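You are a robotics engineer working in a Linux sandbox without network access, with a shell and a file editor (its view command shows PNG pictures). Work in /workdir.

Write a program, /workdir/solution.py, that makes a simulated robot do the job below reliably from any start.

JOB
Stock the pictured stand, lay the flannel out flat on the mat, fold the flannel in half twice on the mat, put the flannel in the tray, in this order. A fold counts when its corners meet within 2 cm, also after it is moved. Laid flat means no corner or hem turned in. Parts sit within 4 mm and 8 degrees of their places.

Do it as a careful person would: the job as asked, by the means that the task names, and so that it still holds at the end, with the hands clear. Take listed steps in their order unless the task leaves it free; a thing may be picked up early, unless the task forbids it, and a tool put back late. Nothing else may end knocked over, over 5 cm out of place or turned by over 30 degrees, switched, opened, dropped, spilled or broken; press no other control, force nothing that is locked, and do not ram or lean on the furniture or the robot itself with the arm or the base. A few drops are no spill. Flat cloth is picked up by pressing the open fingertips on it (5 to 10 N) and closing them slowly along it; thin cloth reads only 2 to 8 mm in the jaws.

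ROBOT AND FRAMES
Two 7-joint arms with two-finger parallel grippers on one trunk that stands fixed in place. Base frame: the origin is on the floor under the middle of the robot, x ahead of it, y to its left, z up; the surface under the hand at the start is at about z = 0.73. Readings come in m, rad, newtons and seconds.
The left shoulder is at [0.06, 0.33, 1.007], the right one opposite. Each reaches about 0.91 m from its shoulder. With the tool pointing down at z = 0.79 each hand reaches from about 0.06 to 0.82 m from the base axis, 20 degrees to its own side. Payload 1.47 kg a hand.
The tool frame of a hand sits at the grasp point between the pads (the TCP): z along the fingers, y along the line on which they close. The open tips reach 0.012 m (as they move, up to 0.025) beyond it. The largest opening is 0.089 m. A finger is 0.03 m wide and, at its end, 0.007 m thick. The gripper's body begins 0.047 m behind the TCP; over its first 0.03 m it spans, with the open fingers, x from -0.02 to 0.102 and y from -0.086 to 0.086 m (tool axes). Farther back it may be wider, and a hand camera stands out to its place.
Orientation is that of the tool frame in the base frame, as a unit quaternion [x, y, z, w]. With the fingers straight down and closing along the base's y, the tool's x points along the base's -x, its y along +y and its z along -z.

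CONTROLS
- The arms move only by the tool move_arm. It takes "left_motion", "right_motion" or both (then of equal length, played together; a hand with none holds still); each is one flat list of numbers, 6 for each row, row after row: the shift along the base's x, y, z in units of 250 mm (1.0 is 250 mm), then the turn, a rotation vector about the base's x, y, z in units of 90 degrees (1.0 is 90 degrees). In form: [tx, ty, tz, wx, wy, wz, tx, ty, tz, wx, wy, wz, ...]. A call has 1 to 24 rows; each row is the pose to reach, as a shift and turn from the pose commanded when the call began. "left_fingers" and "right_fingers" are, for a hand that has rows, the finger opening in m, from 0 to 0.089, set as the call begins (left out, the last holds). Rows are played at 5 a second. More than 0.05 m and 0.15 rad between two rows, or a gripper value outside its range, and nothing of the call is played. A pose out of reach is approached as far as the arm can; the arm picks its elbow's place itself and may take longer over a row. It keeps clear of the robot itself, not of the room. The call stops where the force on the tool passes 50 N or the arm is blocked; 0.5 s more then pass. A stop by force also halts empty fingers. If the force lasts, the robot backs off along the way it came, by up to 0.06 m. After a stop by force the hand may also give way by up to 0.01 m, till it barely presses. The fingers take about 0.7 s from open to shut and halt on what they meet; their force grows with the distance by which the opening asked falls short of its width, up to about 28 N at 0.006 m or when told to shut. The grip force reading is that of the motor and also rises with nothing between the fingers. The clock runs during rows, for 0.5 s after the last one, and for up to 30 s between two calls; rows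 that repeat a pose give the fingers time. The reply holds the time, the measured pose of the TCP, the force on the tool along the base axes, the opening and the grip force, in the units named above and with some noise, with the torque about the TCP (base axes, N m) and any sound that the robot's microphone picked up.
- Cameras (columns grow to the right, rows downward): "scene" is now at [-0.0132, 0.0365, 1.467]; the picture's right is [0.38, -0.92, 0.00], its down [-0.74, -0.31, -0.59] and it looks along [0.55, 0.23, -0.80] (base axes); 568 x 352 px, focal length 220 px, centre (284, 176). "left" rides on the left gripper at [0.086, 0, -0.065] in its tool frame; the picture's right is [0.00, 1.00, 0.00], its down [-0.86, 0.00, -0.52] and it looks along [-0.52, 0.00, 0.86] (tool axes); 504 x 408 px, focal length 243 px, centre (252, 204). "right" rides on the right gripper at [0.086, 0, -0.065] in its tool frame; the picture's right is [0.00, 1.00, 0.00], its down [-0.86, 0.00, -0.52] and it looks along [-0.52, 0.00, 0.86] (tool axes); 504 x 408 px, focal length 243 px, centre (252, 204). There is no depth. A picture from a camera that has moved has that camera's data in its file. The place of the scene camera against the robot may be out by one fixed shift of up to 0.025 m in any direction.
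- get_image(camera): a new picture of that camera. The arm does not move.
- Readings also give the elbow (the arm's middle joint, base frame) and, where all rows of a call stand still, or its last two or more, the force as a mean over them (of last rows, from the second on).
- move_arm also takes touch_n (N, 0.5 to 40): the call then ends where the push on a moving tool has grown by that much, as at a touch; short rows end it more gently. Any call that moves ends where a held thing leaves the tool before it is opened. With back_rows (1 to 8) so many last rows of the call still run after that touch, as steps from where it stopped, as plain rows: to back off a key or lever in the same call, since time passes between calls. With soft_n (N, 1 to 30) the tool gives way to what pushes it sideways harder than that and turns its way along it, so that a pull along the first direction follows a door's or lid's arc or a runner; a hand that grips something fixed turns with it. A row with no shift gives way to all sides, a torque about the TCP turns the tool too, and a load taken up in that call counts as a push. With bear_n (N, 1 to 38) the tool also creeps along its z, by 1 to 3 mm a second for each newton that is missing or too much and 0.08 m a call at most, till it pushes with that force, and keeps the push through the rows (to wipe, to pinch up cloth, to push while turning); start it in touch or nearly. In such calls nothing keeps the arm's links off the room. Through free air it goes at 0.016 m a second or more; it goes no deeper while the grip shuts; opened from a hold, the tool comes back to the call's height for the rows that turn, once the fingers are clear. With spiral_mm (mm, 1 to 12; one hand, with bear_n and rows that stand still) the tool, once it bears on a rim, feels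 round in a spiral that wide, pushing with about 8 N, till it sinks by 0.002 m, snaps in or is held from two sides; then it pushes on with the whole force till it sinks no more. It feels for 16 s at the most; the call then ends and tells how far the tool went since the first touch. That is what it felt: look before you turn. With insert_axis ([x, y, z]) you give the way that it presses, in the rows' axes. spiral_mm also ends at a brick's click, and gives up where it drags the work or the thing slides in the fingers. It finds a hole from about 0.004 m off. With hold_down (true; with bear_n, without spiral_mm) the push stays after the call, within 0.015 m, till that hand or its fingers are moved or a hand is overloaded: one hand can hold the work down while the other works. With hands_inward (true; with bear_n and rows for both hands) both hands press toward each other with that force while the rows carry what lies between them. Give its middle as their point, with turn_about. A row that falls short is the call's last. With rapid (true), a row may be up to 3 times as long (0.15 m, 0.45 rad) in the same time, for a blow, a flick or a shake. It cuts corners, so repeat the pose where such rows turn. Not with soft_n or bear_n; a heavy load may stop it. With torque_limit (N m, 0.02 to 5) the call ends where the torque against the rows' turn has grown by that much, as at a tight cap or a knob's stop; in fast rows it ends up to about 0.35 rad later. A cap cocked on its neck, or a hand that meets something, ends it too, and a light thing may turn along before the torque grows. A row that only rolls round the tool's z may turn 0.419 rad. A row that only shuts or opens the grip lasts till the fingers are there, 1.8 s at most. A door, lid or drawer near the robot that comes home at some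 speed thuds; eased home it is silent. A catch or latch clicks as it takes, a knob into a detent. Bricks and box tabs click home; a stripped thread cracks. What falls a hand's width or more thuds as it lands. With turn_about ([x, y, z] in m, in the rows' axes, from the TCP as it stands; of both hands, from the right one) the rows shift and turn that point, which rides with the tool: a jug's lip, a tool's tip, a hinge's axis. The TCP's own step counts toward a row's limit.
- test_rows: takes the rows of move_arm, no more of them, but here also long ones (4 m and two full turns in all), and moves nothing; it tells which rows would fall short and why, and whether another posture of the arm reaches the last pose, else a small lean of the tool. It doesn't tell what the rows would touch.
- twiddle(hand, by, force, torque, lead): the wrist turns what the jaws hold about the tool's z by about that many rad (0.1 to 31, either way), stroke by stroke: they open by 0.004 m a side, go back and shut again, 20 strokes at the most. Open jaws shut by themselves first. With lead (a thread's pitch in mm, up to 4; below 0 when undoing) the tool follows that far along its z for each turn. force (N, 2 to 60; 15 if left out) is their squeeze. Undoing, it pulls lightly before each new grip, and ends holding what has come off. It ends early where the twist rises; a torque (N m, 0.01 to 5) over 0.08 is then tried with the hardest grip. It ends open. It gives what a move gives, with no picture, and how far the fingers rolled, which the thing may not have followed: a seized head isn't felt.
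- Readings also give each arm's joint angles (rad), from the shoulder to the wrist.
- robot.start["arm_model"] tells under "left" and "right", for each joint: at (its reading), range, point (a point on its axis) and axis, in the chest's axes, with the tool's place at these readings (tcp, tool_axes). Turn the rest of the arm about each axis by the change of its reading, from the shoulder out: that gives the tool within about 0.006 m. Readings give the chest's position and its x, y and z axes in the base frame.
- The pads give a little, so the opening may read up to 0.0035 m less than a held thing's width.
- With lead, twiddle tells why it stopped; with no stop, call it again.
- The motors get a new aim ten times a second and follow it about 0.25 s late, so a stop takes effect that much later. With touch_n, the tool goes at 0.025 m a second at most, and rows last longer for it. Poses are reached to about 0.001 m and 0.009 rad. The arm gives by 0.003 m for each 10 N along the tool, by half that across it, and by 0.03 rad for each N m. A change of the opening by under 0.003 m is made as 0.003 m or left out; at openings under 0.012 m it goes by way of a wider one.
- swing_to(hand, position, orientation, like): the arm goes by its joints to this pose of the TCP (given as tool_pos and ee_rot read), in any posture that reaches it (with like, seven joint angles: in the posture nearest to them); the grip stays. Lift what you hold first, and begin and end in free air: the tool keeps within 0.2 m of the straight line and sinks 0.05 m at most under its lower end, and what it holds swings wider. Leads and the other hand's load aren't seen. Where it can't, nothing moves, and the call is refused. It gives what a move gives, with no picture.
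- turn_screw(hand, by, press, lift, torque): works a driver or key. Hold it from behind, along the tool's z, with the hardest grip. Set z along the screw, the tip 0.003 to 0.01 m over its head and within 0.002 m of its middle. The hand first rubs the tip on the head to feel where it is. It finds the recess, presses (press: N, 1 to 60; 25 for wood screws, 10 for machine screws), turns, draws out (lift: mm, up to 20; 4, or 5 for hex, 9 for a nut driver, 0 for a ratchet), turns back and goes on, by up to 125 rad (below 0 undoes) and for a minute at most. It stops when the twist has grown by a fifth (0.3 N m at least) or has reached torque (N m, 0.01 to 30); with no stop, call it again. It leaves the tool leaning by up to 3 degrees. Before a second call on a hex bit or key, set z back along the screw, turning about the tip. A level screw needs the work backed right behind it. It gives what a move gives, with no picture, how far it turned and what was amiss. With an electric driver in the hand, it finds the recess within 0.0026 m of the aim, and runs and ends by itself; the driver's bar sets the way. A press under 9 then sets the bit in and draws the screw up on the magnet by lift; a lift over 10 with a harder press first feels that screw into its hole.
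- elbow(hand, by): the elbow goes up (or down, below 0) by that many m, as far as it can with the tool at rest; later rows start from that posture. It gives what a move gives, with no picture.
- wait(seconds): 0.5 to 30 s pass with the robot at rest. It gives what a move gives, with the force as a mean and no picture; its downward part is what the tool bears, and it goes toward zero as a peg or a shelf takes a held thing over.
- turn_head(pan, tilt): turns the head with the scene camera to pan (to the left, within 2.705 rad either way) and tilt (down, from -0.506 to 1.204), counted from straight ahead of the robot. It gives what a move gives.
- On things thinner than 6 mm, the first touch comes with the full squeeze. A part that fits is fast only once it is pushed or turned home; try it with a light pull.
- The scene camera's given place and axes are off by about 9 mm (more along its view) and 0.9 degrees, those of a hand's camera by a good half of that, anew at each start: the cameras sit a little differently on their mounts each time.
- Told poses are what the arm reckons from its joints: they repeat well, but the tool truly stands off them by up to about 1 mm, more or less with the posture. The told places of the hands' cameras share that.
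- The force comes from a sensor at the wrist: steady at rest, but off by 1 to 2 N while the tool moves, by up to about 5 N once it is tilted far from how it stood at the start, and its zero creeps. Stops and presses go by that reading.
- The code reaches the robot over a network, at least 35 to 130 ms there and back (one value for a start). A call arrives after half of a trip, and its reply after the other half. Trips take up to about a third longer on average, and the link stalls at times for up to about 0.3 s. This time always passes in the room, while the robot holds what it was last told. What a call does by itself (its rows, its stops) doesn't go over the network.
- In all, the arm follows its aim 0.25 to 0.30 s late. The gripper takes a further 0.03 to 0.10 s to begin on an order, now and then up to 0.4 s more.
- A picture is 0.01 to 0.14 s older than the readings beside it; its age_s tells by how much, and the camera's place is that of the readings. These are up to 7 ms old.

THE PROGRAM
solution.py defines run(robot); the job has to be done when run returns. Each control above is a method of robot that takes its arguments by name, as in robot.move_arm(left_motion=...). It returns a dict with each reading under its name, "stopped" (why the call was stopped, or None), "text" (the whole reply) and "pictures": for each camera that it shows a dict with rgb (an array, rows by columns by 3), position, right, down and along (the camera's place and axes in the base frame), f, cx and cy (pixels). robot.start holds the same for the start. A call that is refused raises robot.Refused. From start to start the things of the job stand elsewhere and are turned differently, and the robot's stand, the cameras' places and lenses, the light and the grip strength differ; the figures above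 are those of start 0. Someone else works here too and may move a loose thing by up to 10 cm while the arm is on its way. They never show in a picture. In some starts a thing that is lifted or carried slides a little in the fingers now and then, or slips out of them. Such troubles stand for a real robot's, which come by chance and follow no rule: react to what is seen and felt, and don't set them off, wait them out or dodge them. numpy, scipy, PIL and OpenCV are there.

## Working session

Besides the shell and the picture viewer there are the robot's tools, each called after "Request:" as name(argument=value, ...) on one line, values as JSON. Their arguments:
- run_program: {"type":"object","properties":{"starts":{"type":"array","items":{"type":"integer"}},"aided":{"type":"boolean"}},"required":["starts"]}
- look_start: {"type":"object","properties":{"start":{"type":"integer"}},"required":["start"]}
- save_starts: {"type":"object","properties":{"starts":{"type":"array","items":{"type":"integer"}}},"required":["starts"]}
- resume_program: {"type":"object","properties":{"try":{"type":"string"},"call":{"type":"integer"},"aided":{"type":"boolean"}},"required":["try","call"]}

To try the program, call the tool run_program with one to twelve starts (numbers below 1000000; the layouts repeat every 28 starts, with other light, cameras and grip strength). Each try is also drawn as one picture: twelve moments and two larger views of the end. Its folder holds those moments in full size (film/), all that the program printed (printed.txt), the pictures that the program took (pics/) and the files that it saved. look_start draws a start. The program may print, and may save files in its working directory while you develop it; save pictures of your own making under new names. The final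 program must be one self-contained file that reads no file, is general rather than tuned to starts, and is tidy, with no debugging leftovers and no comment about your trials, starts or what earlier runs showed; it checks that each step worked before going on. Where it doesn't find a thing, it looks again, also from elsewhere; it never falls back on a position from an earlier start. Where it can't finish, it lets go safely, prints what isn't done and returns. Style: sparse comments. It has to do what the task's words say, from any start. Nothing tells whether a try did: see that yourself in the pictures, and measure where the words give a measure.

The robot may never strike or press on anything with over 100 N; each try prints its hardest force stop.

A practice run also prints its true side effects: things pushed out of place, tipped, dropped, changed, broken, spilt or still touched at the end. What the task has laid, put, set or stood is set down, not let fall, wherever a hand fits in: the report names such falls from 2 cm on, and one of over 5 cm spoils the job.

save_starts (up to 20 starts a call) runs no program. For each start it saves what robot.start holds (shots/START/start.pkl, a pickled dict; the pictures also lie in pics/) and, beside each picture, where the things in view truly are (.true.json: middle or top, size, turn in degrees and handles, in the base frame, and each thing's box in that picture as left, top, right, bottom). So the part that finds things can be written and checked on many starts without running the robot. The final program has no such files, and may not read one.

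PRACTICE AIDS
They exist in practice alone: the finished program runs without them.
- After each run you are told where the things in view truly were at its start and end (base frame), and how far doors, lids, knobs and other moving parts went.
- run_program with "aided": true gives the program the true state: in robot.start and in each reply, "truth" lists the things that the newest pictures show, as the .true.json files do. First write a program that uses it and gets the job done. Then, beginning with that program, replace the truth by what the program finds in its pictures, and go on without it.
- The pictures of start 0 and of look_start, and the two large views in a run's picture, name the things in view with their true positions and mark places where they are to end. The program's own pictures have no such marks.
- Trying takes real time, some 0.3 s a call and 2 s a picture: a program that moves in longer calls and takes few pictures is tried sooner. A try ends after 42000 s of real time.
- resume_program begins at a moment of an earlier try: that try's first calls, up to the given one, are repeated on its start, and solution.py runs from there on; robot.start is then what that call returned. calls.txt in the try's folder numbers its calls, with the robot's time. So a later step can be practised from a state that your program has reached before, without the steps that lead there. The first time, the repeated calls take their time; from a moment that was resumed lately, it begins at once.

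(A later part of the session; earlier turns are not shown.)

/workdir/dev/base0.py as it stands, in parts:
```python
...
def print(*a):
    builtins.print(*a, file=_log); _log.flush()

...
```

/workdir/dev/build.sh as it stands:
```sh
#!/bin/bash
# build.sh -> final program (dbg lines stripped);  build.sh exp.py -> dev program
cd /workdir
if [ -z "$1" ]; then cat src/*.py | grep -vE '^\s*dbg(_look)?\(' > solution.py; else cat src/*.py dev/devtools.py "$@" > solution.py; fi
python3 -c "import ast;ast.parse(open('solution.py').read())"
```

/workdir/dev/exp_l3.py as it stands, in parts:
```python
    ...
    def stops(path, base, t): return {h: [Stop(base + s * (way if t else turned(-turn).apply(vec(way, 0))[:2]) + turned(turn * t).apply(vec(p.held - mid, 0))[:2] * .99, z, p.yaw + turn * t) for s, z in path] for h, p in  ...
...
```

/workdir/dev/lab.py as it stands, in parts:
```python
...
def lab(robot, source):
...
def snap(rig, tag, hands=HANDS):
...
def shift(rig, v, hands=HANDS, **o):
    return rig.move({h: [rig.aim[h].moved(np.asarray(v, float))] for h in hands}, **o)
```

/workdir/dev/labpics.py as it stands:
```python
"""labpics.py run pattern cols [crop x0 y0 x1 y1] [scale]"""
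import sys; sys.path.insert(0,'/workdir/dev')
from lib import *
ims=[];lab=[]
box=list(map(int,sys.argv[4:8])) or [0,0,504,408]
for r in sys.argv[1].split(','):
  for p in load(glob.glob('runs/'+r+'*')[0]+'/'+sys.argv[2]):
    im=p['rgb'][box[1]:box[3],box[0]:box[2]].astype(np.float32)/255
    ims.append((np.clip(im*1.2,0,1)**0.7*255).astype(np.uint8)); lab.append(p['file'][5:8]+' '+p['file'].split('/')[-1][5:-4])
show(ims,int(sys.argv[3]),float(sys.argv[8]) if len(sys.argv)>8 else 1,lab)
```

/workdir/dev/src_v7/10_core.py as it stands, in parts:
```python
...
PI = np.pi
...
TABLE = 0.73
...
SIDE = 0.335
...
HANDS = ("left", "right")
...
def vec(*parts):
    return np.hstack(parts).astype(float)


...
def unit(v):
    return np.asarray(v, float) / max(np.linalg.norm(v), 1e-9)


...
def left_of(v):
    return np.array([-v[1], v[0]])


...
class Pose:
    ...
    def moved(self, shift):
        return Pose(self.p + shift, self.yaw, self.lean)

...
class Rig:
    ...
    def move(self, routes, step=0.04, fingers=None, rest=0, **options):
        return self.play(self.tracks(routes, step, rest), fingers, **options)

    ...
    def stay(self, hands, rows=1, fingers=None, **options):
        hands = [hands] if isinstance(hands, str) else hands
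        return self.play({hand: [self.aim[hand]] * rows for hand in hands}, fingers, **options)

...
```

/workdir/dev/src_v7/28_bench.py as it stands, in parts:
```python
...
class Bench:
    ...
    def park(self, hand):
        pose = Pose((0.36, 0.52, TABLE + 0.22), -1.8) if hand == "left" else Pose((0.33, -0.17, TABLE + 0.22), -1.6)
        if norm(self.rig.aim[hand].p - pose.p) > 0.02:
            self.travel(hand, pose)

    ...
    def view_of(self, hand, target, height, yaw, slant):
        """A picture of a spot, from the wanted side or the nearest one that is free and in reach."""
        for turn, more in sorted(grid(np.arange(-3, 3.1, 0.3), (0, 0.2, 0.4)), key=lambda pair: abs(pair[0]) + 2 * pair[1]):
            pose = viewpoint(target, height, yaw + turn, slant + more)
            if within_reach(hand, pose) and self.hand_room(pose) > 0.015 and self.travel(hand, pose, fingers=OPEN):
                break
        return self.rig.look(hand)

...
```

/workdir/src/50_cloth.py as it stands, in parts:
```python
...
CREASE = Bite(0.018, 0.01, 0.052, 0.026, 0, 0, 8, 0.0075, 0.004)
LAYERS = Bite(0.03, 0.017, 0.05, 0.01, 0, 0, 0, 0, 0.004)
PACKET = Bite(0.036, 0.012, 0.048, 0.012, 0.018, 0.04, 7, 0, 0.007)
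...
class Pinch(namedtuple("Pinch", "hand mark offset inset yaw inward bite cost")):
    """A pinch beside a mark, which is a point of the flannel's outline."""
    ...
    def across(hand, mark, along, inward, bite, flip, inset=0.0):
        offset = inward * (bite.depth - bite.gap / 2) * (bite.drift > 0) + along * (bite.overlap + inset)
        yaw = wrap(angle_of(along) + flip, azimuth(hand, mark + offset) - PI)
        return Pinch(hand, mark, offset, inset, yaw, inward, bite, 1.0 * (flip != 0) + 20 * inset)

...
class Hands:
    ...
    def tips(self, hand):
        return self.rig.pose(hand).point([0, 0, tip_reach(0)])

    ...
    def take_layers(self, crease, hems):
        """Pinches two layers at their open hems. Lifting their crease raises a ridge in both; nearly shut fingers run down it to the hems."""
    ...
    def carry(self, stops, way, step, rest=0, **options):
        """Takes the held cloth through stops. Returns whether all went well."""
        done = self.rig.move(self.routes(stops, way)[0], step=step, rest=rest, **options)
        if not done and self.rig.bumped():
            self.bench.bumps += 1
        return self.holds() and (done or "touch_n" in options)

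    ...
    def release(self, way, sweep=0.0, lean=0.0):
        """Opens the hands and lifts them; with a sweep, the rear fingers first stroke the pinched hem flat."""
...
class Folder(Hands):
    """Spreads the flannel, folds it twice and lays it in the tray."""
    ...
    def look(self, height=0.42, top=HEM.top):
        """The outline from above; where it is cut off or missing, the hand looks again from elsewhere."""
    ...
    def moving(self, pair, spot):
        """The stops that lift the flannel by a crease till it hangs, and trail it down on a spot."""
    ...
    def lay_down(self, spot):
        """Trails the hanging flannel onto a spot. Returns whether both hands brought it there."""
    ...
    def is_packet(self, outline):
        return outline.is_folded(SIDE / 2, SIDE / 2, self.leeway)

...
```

Request:
resume_program(try="050_start364", call=367, aided=true)

```text
start 364: the program ran to its end; ended at 569 s after 31 calls; force stops 0; side effects: none; picture: runs/054_start364/film.png
truly, at the start (base frame, m): polishing stand middle [0.632, 0.645, 0.751], turned -30.0 degrees; wax tin middle [0.445, 0.584, 0.756], turned -62.0 degrees; buffing block middle [0.362, 0.487, 0.756], turned -48.0 degrees; rouge bar middle [0.512, 0.53, 0.767], turned 122.0 degrees; wax tin lid middle [0.323, 0.665, 0.745], turned 9.0 degrees; flannel middle [0.484, 0.218, 0.748], its own corners [[0.351, 0.205, 0.731], [0.416, 0.176, 0.731], [0.568, 0.163, 0.731], [0.491, 0.354, 0.731]], 30% lying open; mat top [0.5, 0.245, 0.73], turned -90.0 degrees; cloth tray top [0.451, -0.131, 0.734], turned -93.0 degrees; tray middle [0.451, -0.131, 0.741], turned -93.0 degrees
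truly, at the end (base frame, m): polishing stand middle [0.561, 0.643, 0.751], turned -30.0 degrees; buffing block middle [0.57, 0.639, 0.767], turned -30.0 degrees; rouge bar middle [0.62, 0.608, 0.775], turned 150.0 degrees; wax tin lid middle [0.513, 0.671, 0.779], turned 9.0 degrees; flannel middle [0.474, 0.138, 0.734], its own corners [[0.547, 0.052, 0.734], [0.531, 0.047, 0.731], [0.549, 0.051, 0.731], [0.551, 0.058, 0.732]], 27% lying open; mat top [0.5, 0.245, 0.73], turned -90.0 degrees; cloth tray top [0.451, -0.131, 0.734], turned -93.0 degrees; tray middle [0.451, -0.131, 0.741], turned -93.0 degrees; leaflet middle [0.873, 0.255, 0.863], turned -72.0 degrees
```

```bash
cd /workdir; cat runs/054*/log.txt; python3 dev/labpics.py 054 'p0*.pkl' 4
```

```text
wall 0.6 {'left': array([ 0.0014, -0.0012, -0.0018, -0.0049, -0.0018,  0.0094]), 'right': array([-0.0006, -0.0006, -0.0093, -0.0135, -0.0062, -0.0031])}
lift open 0.43 top 0.807 PAIRS 7 11 own 653,142,2 348,142,1 339,148,1 646,143,1 [array([0.4963, 0.2691, 0.7875])] [0.0036]
die open 0.38 top 0.806 PAIRS 3 15 own 632,149,3 368,145,2 354,150,1 630,147,1 [array([0.4963, 0.269 , 0.7874])] [0.0036]
end open 0.35 top 0.804 PAIRS 5 10 own 617,128,1 379,125,1 369,128,1 616,133,1 [array([0.4959, 0.2681, 0.7884])] [0.0036]
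shut open 0.35 top 0.804 PAIRS 5 9 own 613,124,1 386,112,2 377,114,1 613,129,1 [array([0.4958, 0.268 , 0.7883])] [0.0036]
pinch True ['right'] [0.0047]
True
Spot(middle=array([0.4848, 0.1583]), way=array([-1.,  0.]), run_up=0.11, lean=-0.55)
high open 0.07 top 0.96 ALL 18 own 686,46,69 668,46,73 674,46,62 677,53,63 [array([0.6789, 0.2306, 0.9191]), array([0.6782, 0.0912, 0.9121])] [0.0036, 0.0043]
down open 0.24 top 0.792 ALL 23 own 547,52,4 531,47,1 549,51,1 551,58,2 [array([0.4194, 0.2321, 0.7505]), array([0.4315, 0.0926, 0.7495])] [0.0036, 0.0043]
laid    t552 l [365.4 232.8  65.4] F0.0 Mx-0.05 g27.7 | r [377.4  91.3  68.6] F0.4 Mx0.06 g28.4 top 0.751 ALL 23 own 547,52,4 531,47,1 549,51,1 551,58,2
[0.3424 0.0043] [ 0.5442 -0.007 ]
unwind left [2.456, 1.272, -1.723, 2.916, 1.527, 1.011, 1.045]
unwound left [-0.302, -0.33, 0.152, 2.365, 0.056, 1.101, 1.257]
outline 0.264 uneven 246.6 [0.173  0.1743] open 0.27 top 0.751 ALL 23 own 547,52,4 531,47,1 549,51,1 551,58,2 fill 0.982 True
packet True
```

View /workdir/view/a.png

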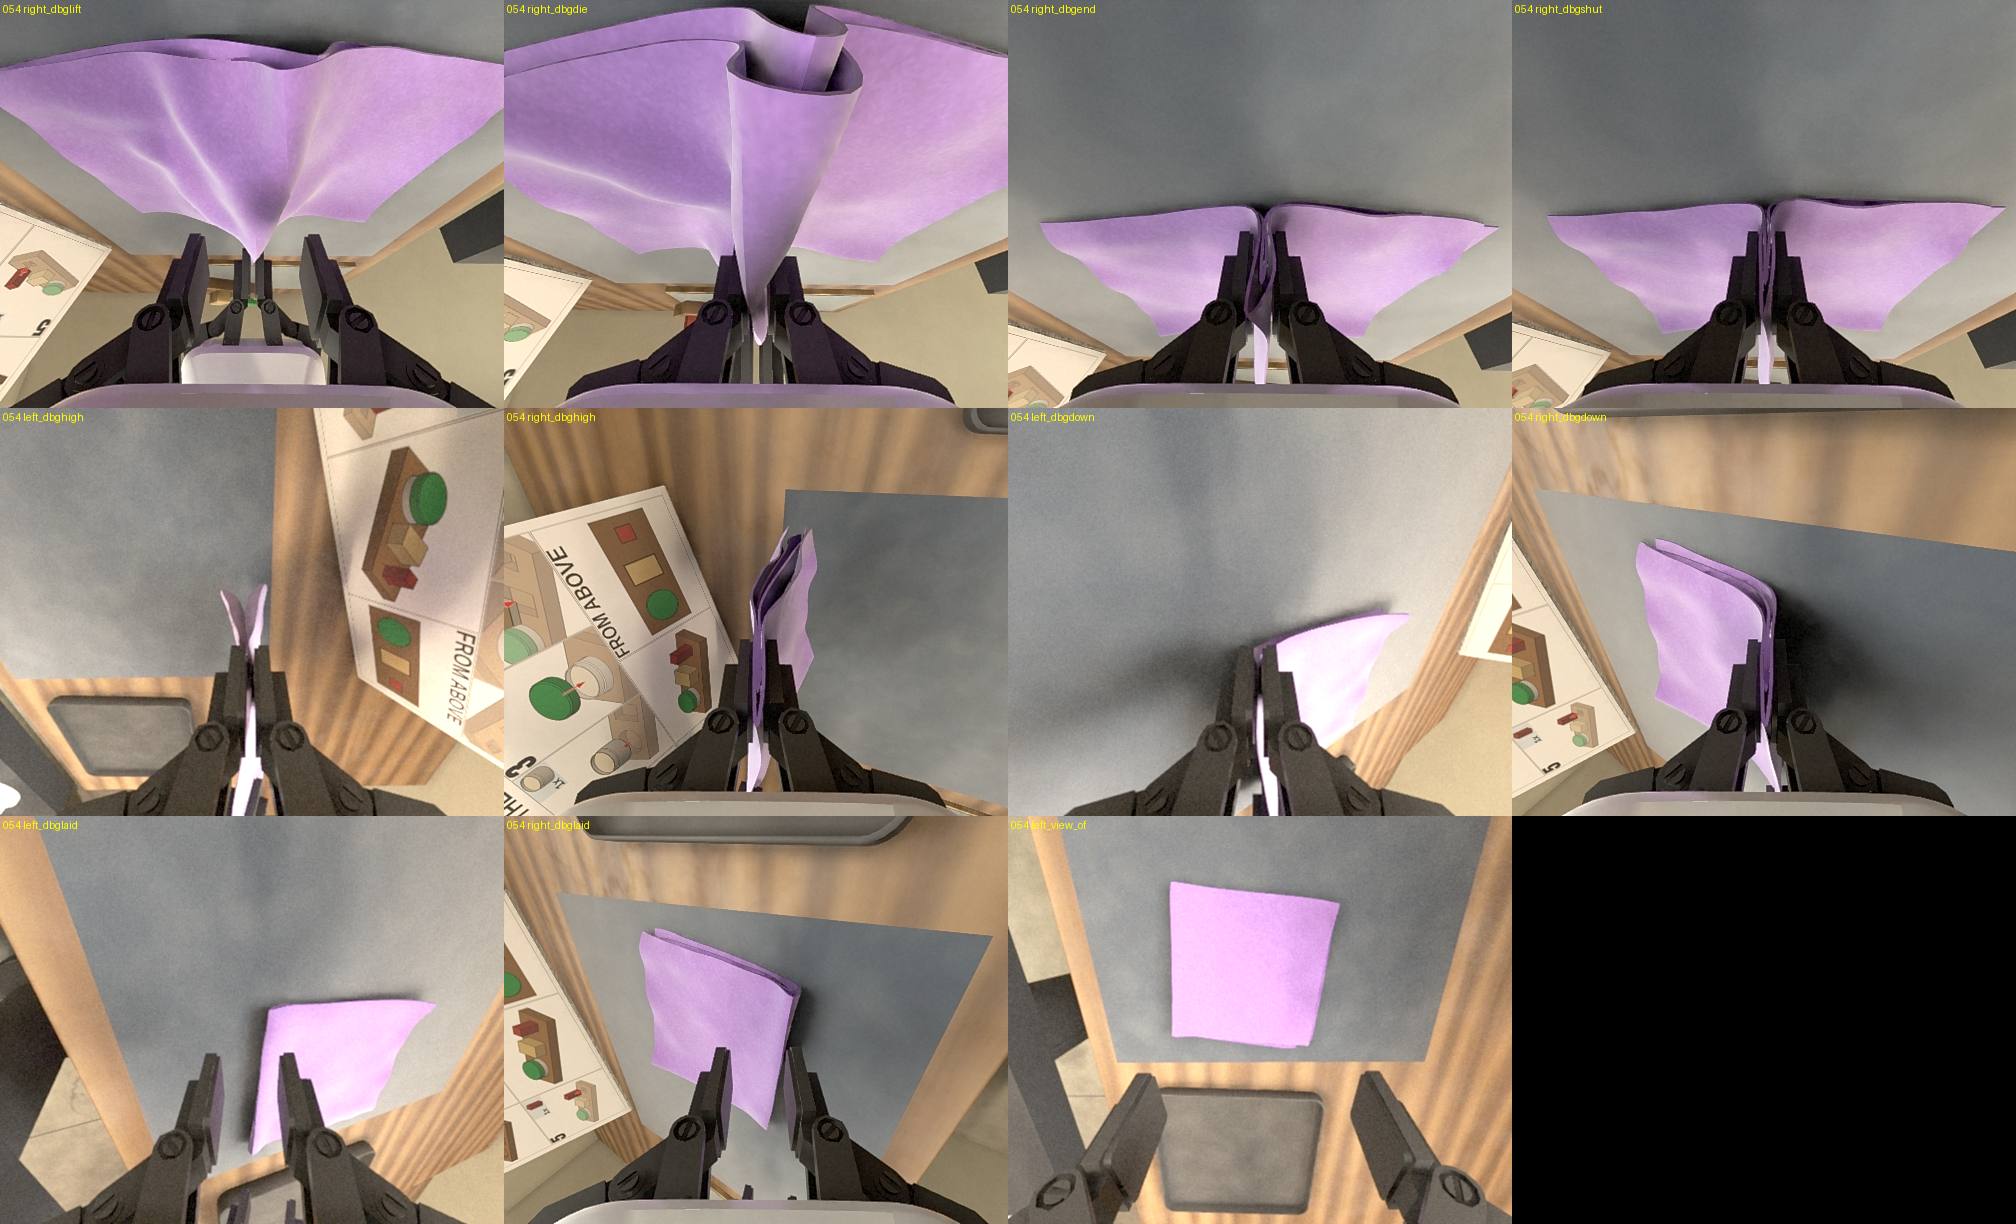

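```bash
cd /workdir; cat > dev/lab_m5.py <<'EOF'

def run(robot):
    rig, bench = lab(robot, '050_start364'); f = Folder(bench)
    bench.lowest = TABLE + 0.13
    C = f.tips('left')[:2]; D = vec(.4953, .1093); yaw = rig.aim['left'].yaw
    a = unit(D - C)
    pair = {'left': Pinch.across('left', C - a * .01, a, left_of(a), CREASE, 0)._replace(yaw=yaw), 'right': Pinch.across('right', D, -a, left_of(a), LAYERS._replace(depth=.045), 0)._replace(yaw=-4.71)}
    f.holding = {'left': pair['left']}
    global dbg_look
    keep = dbg_look; dbg_look = lambda *a: None
    print(f.take_layers(pair['left'], pair['right']))
    dbg_look = keep
    spot = f.spot(PI, SIDE / 2, SIDE / 2, 0.11)._replace(middle=vec(.46, .158)); print(spot)
    f.carry({hand: stops[:2] for hand, stops in f.moving(pair, spot).items()}, spot.way, 0.022, rest=1)
    f.release = lambda *a, **k: None
    f.lay_down(spot)
    rig.stay(HANDS, 2, fingers=.028); snap(rig, 'open', ['right'])
    shift(rig, [-.01, 0, -.002], step=.005, rest=1); snap(rig, 'sw10', ['right'])
    shift(rig, [-.02, 0, -.002], step=.006, rest=1); snap(rig, 'sw30', ['right'])
    rig.move({'left': [rig.aim['left'].moved([-.012, 0, 0])], 'right': [rig.aim['right'].moved([-.02, 0, 0])]}, step=.006, rest=1); snap(rig, 'sw50', ['right'])
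    rig.move({'left': [rig.aim['left'].moved([-.005, 0, 0])], 'right': [rig.aim['right'].moved([-.025, 0, 0])]}, step=.006, rest=1); snap(rig, 'sw75', ['right'])
    shift(rig, [-.005, 0, .05], rest=1); snap(rig, 'up', ['right'])
    f.holding = {}
    o = f.look(0.28, PACKET.top); print('packet', f.is_packet(o))
    bench.park('left'); bench.view_of('right', o.middle - [0, .08], .07, -4.71, 1.0)
EOF
dev/build.sh dev/lab.py dev/lab_m5.py
```

```text
(no output)
```

Request:
resume_program(try="050_start364", call=367, aided=true)

```text
start 364: the program ran to its end; ended at 576 s after 37 calls; force stops 0; side effects: none; picture: runs/055_start364/film.png
truly, at the start (base frame, m): polishing stand middle [0.632, 0.645, 0.751], turned -30.0 degrees; wax tin middle [0.445, 0.584, 0.756], turned -62.0 degrees; buffing block middle [0.362, 0.487, 0.756], turned -48.0 degrees; rouge bar middle [0.512, 0.53, 0.767], turned 122.0 degrees; wax tin lid middle [0.323, 0.665, 0.745], turned 9.0 degrees; flannel middle [0.484, 0.218, 0.748], its own corners [[0.351, 0.205, 0.731], [0.416, 0.176, 0.731], [0.568, 0.163, 0.731], [0.491, 0.354, 0.731]], 30% lying open; mat top [0.5, 0.245, 0.73], turned -90.0 degrees; cloth tray top [0.451, -0.131, 0.734], turned -93.0 degrees; tray middle [0.451, -0.131, 0.741], turned -93.0 degrees
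truly, at the end (base frame, m): polishing stand middle [0.561, 0.643, 0.751], turned -30.0 degrees; wax tin middle [0.513, 0.671, 0.764], turned -64.0 degrees; buffing block middle [0.57, 0.639, 0.767], turned -30.0 degrees; rouge bar middle [0.62, 0.608, 0.775], turned 150.0 degrees; wax tin lid middle [0.513, 0.671, 0.779], turned 9.0 degrees; flannel middle [0.418, 0.136, 0.734], its own corners [[0.476, 0.04, 0.733], [0.471, 0.042, 0.731], [0.486, 0.043, 0.733], [0.489, 0.049, 0.733]], 27% lying open; mat top [0.5, 0.245, 0.73], turned -90.0 degrees; cloth tray top [0.451, -0.131, 0.734], turned -93.0 degrees; tray middle [0.451, -0.131, 0.741], turned -93.0 degrees; polishing board middle [0.478, 0.599, 0.735], turned -92.0 degrees
```

```bash
cd /workdir; cat runs/055*/log.txt; python3 dev/labpics.py 055 'p0*.pkl' 4
```

```text
wall 0.6 {'left': array([ 0.0014, -0.0012, -0.0018, -0.0049, -0.0018,  0.0094]), 'right': array([-0.0006, -0.0006, -0.0093, -0.0135, -0.0062, -0.0031])}
pinch True ['right'] [0.0043]
True
Spot(middle=array([0.46 , 0.158]), way=array([-1.,  0.]), run_up=0.11, lean=0.0)
high open 0.06 top 0.946 ALL 17 own 658,57,52 641,56,56 649,56,49 652,63,48 [array([0.653 , 0.2312, 0.9201]), array([0.6528, 0.0915, 0.8965])] [0.0036, 0.0043]
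down open 0.22 top 0.792 ALL 20 own 538,58,4 519,54,1 533,57,3 537,63,3 [array([0.3977, 0.2303, 0.7428]), array([0.4214, 0.094 , 0.7425])] [0.0036, 0.0043]
open    t548 r [421.9  94.4  13.5] F0.2 Mx0.00 g28.4 top 0.79 ALL 20 own 538,58,4 519,54,1 533,57,2 537,62,2
sw10    t549 r [411.   91.2   8.1] F0.6 Mx0.00 g28.4 top 0.784 ALL 20 own 538,58,4 519,54,1 533,57,2 537,62,2
sw30    t551 r [390.7  91.    6.2] F0.2 Mx0.00 g28.4 top 0.776 ALL 20 own 523,58,6 508,54,1 523,57,3 526,63,3
sw50    t552 r [371.1  90.6   6. ] F0.2 Mx0.01 g28.4 top 0.774 ALL 20 own 502,53,6 488,49,1 502,51,3 506,58,3
sw75    t554 r [345.7  90.8   6.3] F0.4 Mx0.00 g28.4 top 0.764 ALL 19 own 475,40,3 471,42,1 485,43,3 489,49,3
up      t556 r [340.8  90.9  56.1] F-0.2 Mx0.01 g28.4 top 0.753 ALL 19 own 476,40,3 471,42,1 486,43,3 489,49,3
outline 0.266 uneven 245.8 [0.1713 0.1806] open 0.27 top 0.753 ALL 19 own 476,40,3 471,42,1 486,43,3 489,49,3 fill 0.966 True
packet False
```

View /workdir/view/a.png

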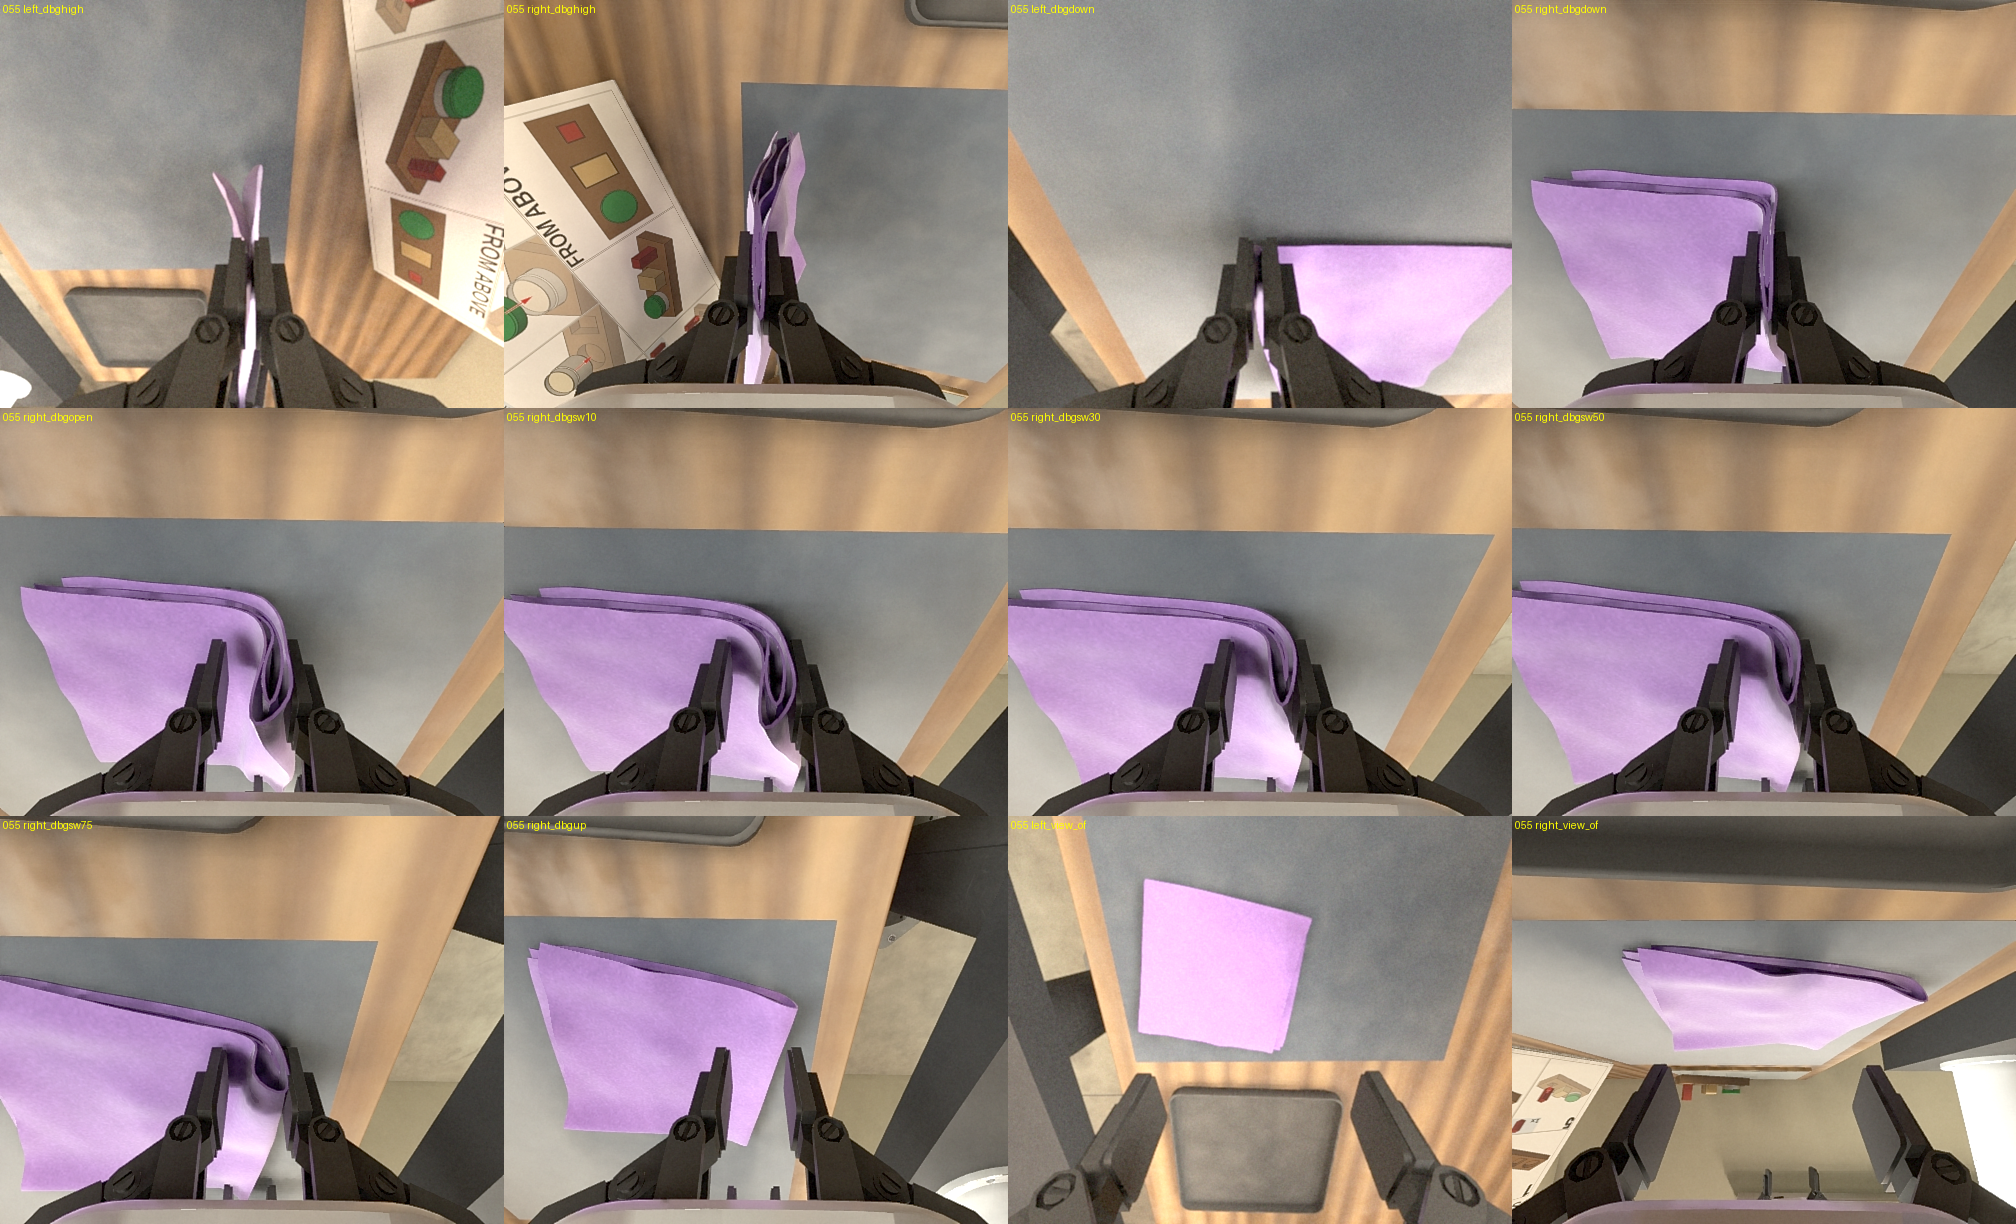

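```bash
cd /workdir; ls runs | tail -5
```

```text
051_start364
052_start364
053_start364
054_start364
055_start364
```

```bash
cd /workdir
cat > dev/lab_m6.py <<'EOF'

def run(robot):
    rig, bench = lab(robot, '050_start364'); f = Folder(bench)
    bench.lowest = TABLE + 0.13
    C = f.tips('left')[:2]; D = vec(.4953, .1093); yaw = rig.aim['left'].yaw
    a = unit(D - C)
    pair = {'left': Pinch.across('left', C - a * .01, a, left_of(a), CREASE, 0)._replace(yaw=yaw), 'right': Pinch.across('right', D, -a, left_of(a), LAYERS._replace(depth=.045), 0)._replace(yaw=-4.71)}
    f.holding = {'left': pair['left']}
    global dbg_look
    keep = dbg_look; dbg_look = lambda *a: None
    print(f.take_layers(pair['left'], pair['right']))
    spot = f.spot(PI, SIDE / 2, SIDE / 2, 0.11)._replace(middle=vec(.52, .158), run_up=.07); print(spot)
    stops = f.moving(pair, spot)
    f.carry({hand: stops[hand][:2] for hand in HANDS}, spot.way, 0.022, rest=1); snap(rig, 'high', ['right'])
    f.carry({hand: stops[hand][1:3] for hand in HANDS}, spot.way, 0.02, rest=2)
    f.carry({hand: stops[hand][3:5] for hand in HANDS}, spot.way, 0.024, rest=1); snap(rig, 'z37', ['right'])
    for back, z in ((0, .025), (.02, .016), (.04, .010), (.06, .007), (.08, .005), (.095, .003)):
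        f.carry({hand: [stops[hand][-1]._replace(place=stops[hand][-1].place + spot.way * back, height=z)] for hand in HANDS}, spot.way, 0.012, rest=2); snap(rig, 'z%d' % (1000 * z), ['right'])
    f.release(spot.way); snap(rig, 'up', ['right'])
EOF
dev/build.sh dev/lab.py dev/lab_m6.py
```

```text
(no output)
```

Request:
resume_program(try="050_start364", call=367, aided=true)

```text
start 364: the program ran to its end; ended at 554 s after 26 calls; force stops 0; side effects: none; picture: runs/056_start364/film.png
truly, at the start (base frame, m): polishing stand middle [0.632, 0.645, 0.751], turned -30.0 degrees; wax tin middle [0.445, 0.584, 0.756], turned -62.0 degrees; buffing block middle [0.362, 0.487, 0.756], turned -48.0 degrees; rouge bar middle [0.512, 0.53, 0.767], turned 122.0 degrees; wax tin lid middle [0.323, 0.665, 0.745], turned 9.0 degrees; flannel middle [0.484, 0.218, 0.748], its own corners [[0.351, 0.205, 0.731], [0.416, 0.176, 0.731], [0.568, 0.163, 0.731], [0.491, 0.354, 0.731]], 30% lying open; mat top [0.5, 0.245, 0.73], turned -90.0 degrees; cloth tray top [0.451, -0.131, 0.734], turned -93.0 degrees; tray middle [0.451, -0.131, 0.741], turned -93.0 degrees
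truly, at the end (base frame, m): flannel middle [0.432, 0.147, 0.735], its own corners [[0.51, 0.065, 0.739], [0.49, 0.061, 0.739], [0.519, 0.073, 0.733], [0.518, 0.079, 0.734]], 27% lying open; mat top [0.5, 0.245, 0.73], turned -90.0 degrees; cloth tray top [0.451, -0.131, 0.734], turned -93.0 degrees; tray middle [0.451, -0.131, 0.741], turned -93.0 degrees; polishing board middle [0.478, 0.599, 0.735], turned -92.0 degrees
```

```bash
cd /workdir; cat runs/056*/log.txt; python3 dev/labpics.py 056 'p0*.pkl' 3 0 80 400 380 1.6
```

```text
wall 0.6 {'left': array([ 0.0014, -0.0012, -0.0018, -0.0049, -0.0018,  0.0094]), 'right': array([-0.0006, -0.0006, -0.0093, -0.0135, -0.0062, -0.0031])}
pinch True ['right'] [0.0043]
True
Spot(middle=array([0.52 , 0.158]), way=array([-1.,  0.]), run_up=0.07, lean=0.0)
high    t537 r [674.   91.4 167.8] F0.0 Mx0.00 g4.3 top 0.941 ALL 27 own 684,63,48 662,61,55 666,70,34 670,79,37
z37     t541 r [508.7  92.3  36.6] F-1.2 Mx0.04 g4.3 op 0.813 ALL 32 own 612,57,2 591,54,2 616,64,1 618,71,2
z25     t543 r [479.2  92.2  24.2] F-0.9 Mx0.02 g4.3 top 0.8 ALL 32 own 588,59,1 568,55,2 592,66,1 594,73,2
z16     t544 r [459.9  93.   16.6] F0.5 Mx0.03 g4.3 top 0.793 ALL 31 own 573,61,1 553,57,2 578,68,1 578,75,3
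z10     t546 r [441.9  93.3  14. ] F4.6 Mx0.14 g4.7 top 0.79 ALL 30 own 562,64,1 543,60,1 566,72,1 566,79,3
z7      t547 r [423.   93.2  11.7] F6.1 Mx0.14 g5.8 top 0.787 ALL 33 own 544,65,5 525,60,6 551,73,1 551,80,3
z5      t549 r [402.9  92.9   9.1] F5.6 Mx0.10 g5.8 top 0.784 ALL 34 own 524,65,9 504,61,9 532,73,3 532,80,4
z3      t550 r [388.1  93.1   7.6] F6.1 Mx0.14 g5.8 top 0.782 ALL 34 own 509,65,10 489,62,10 518,73,4 518,79,5
up      t554 r [373.2  90.7  51.5] F-0.1 Mx-0.03 g28.1 top 0.767 ALL 34 own 510,65,9 490,61,9 519,73,3 518,79,4
```

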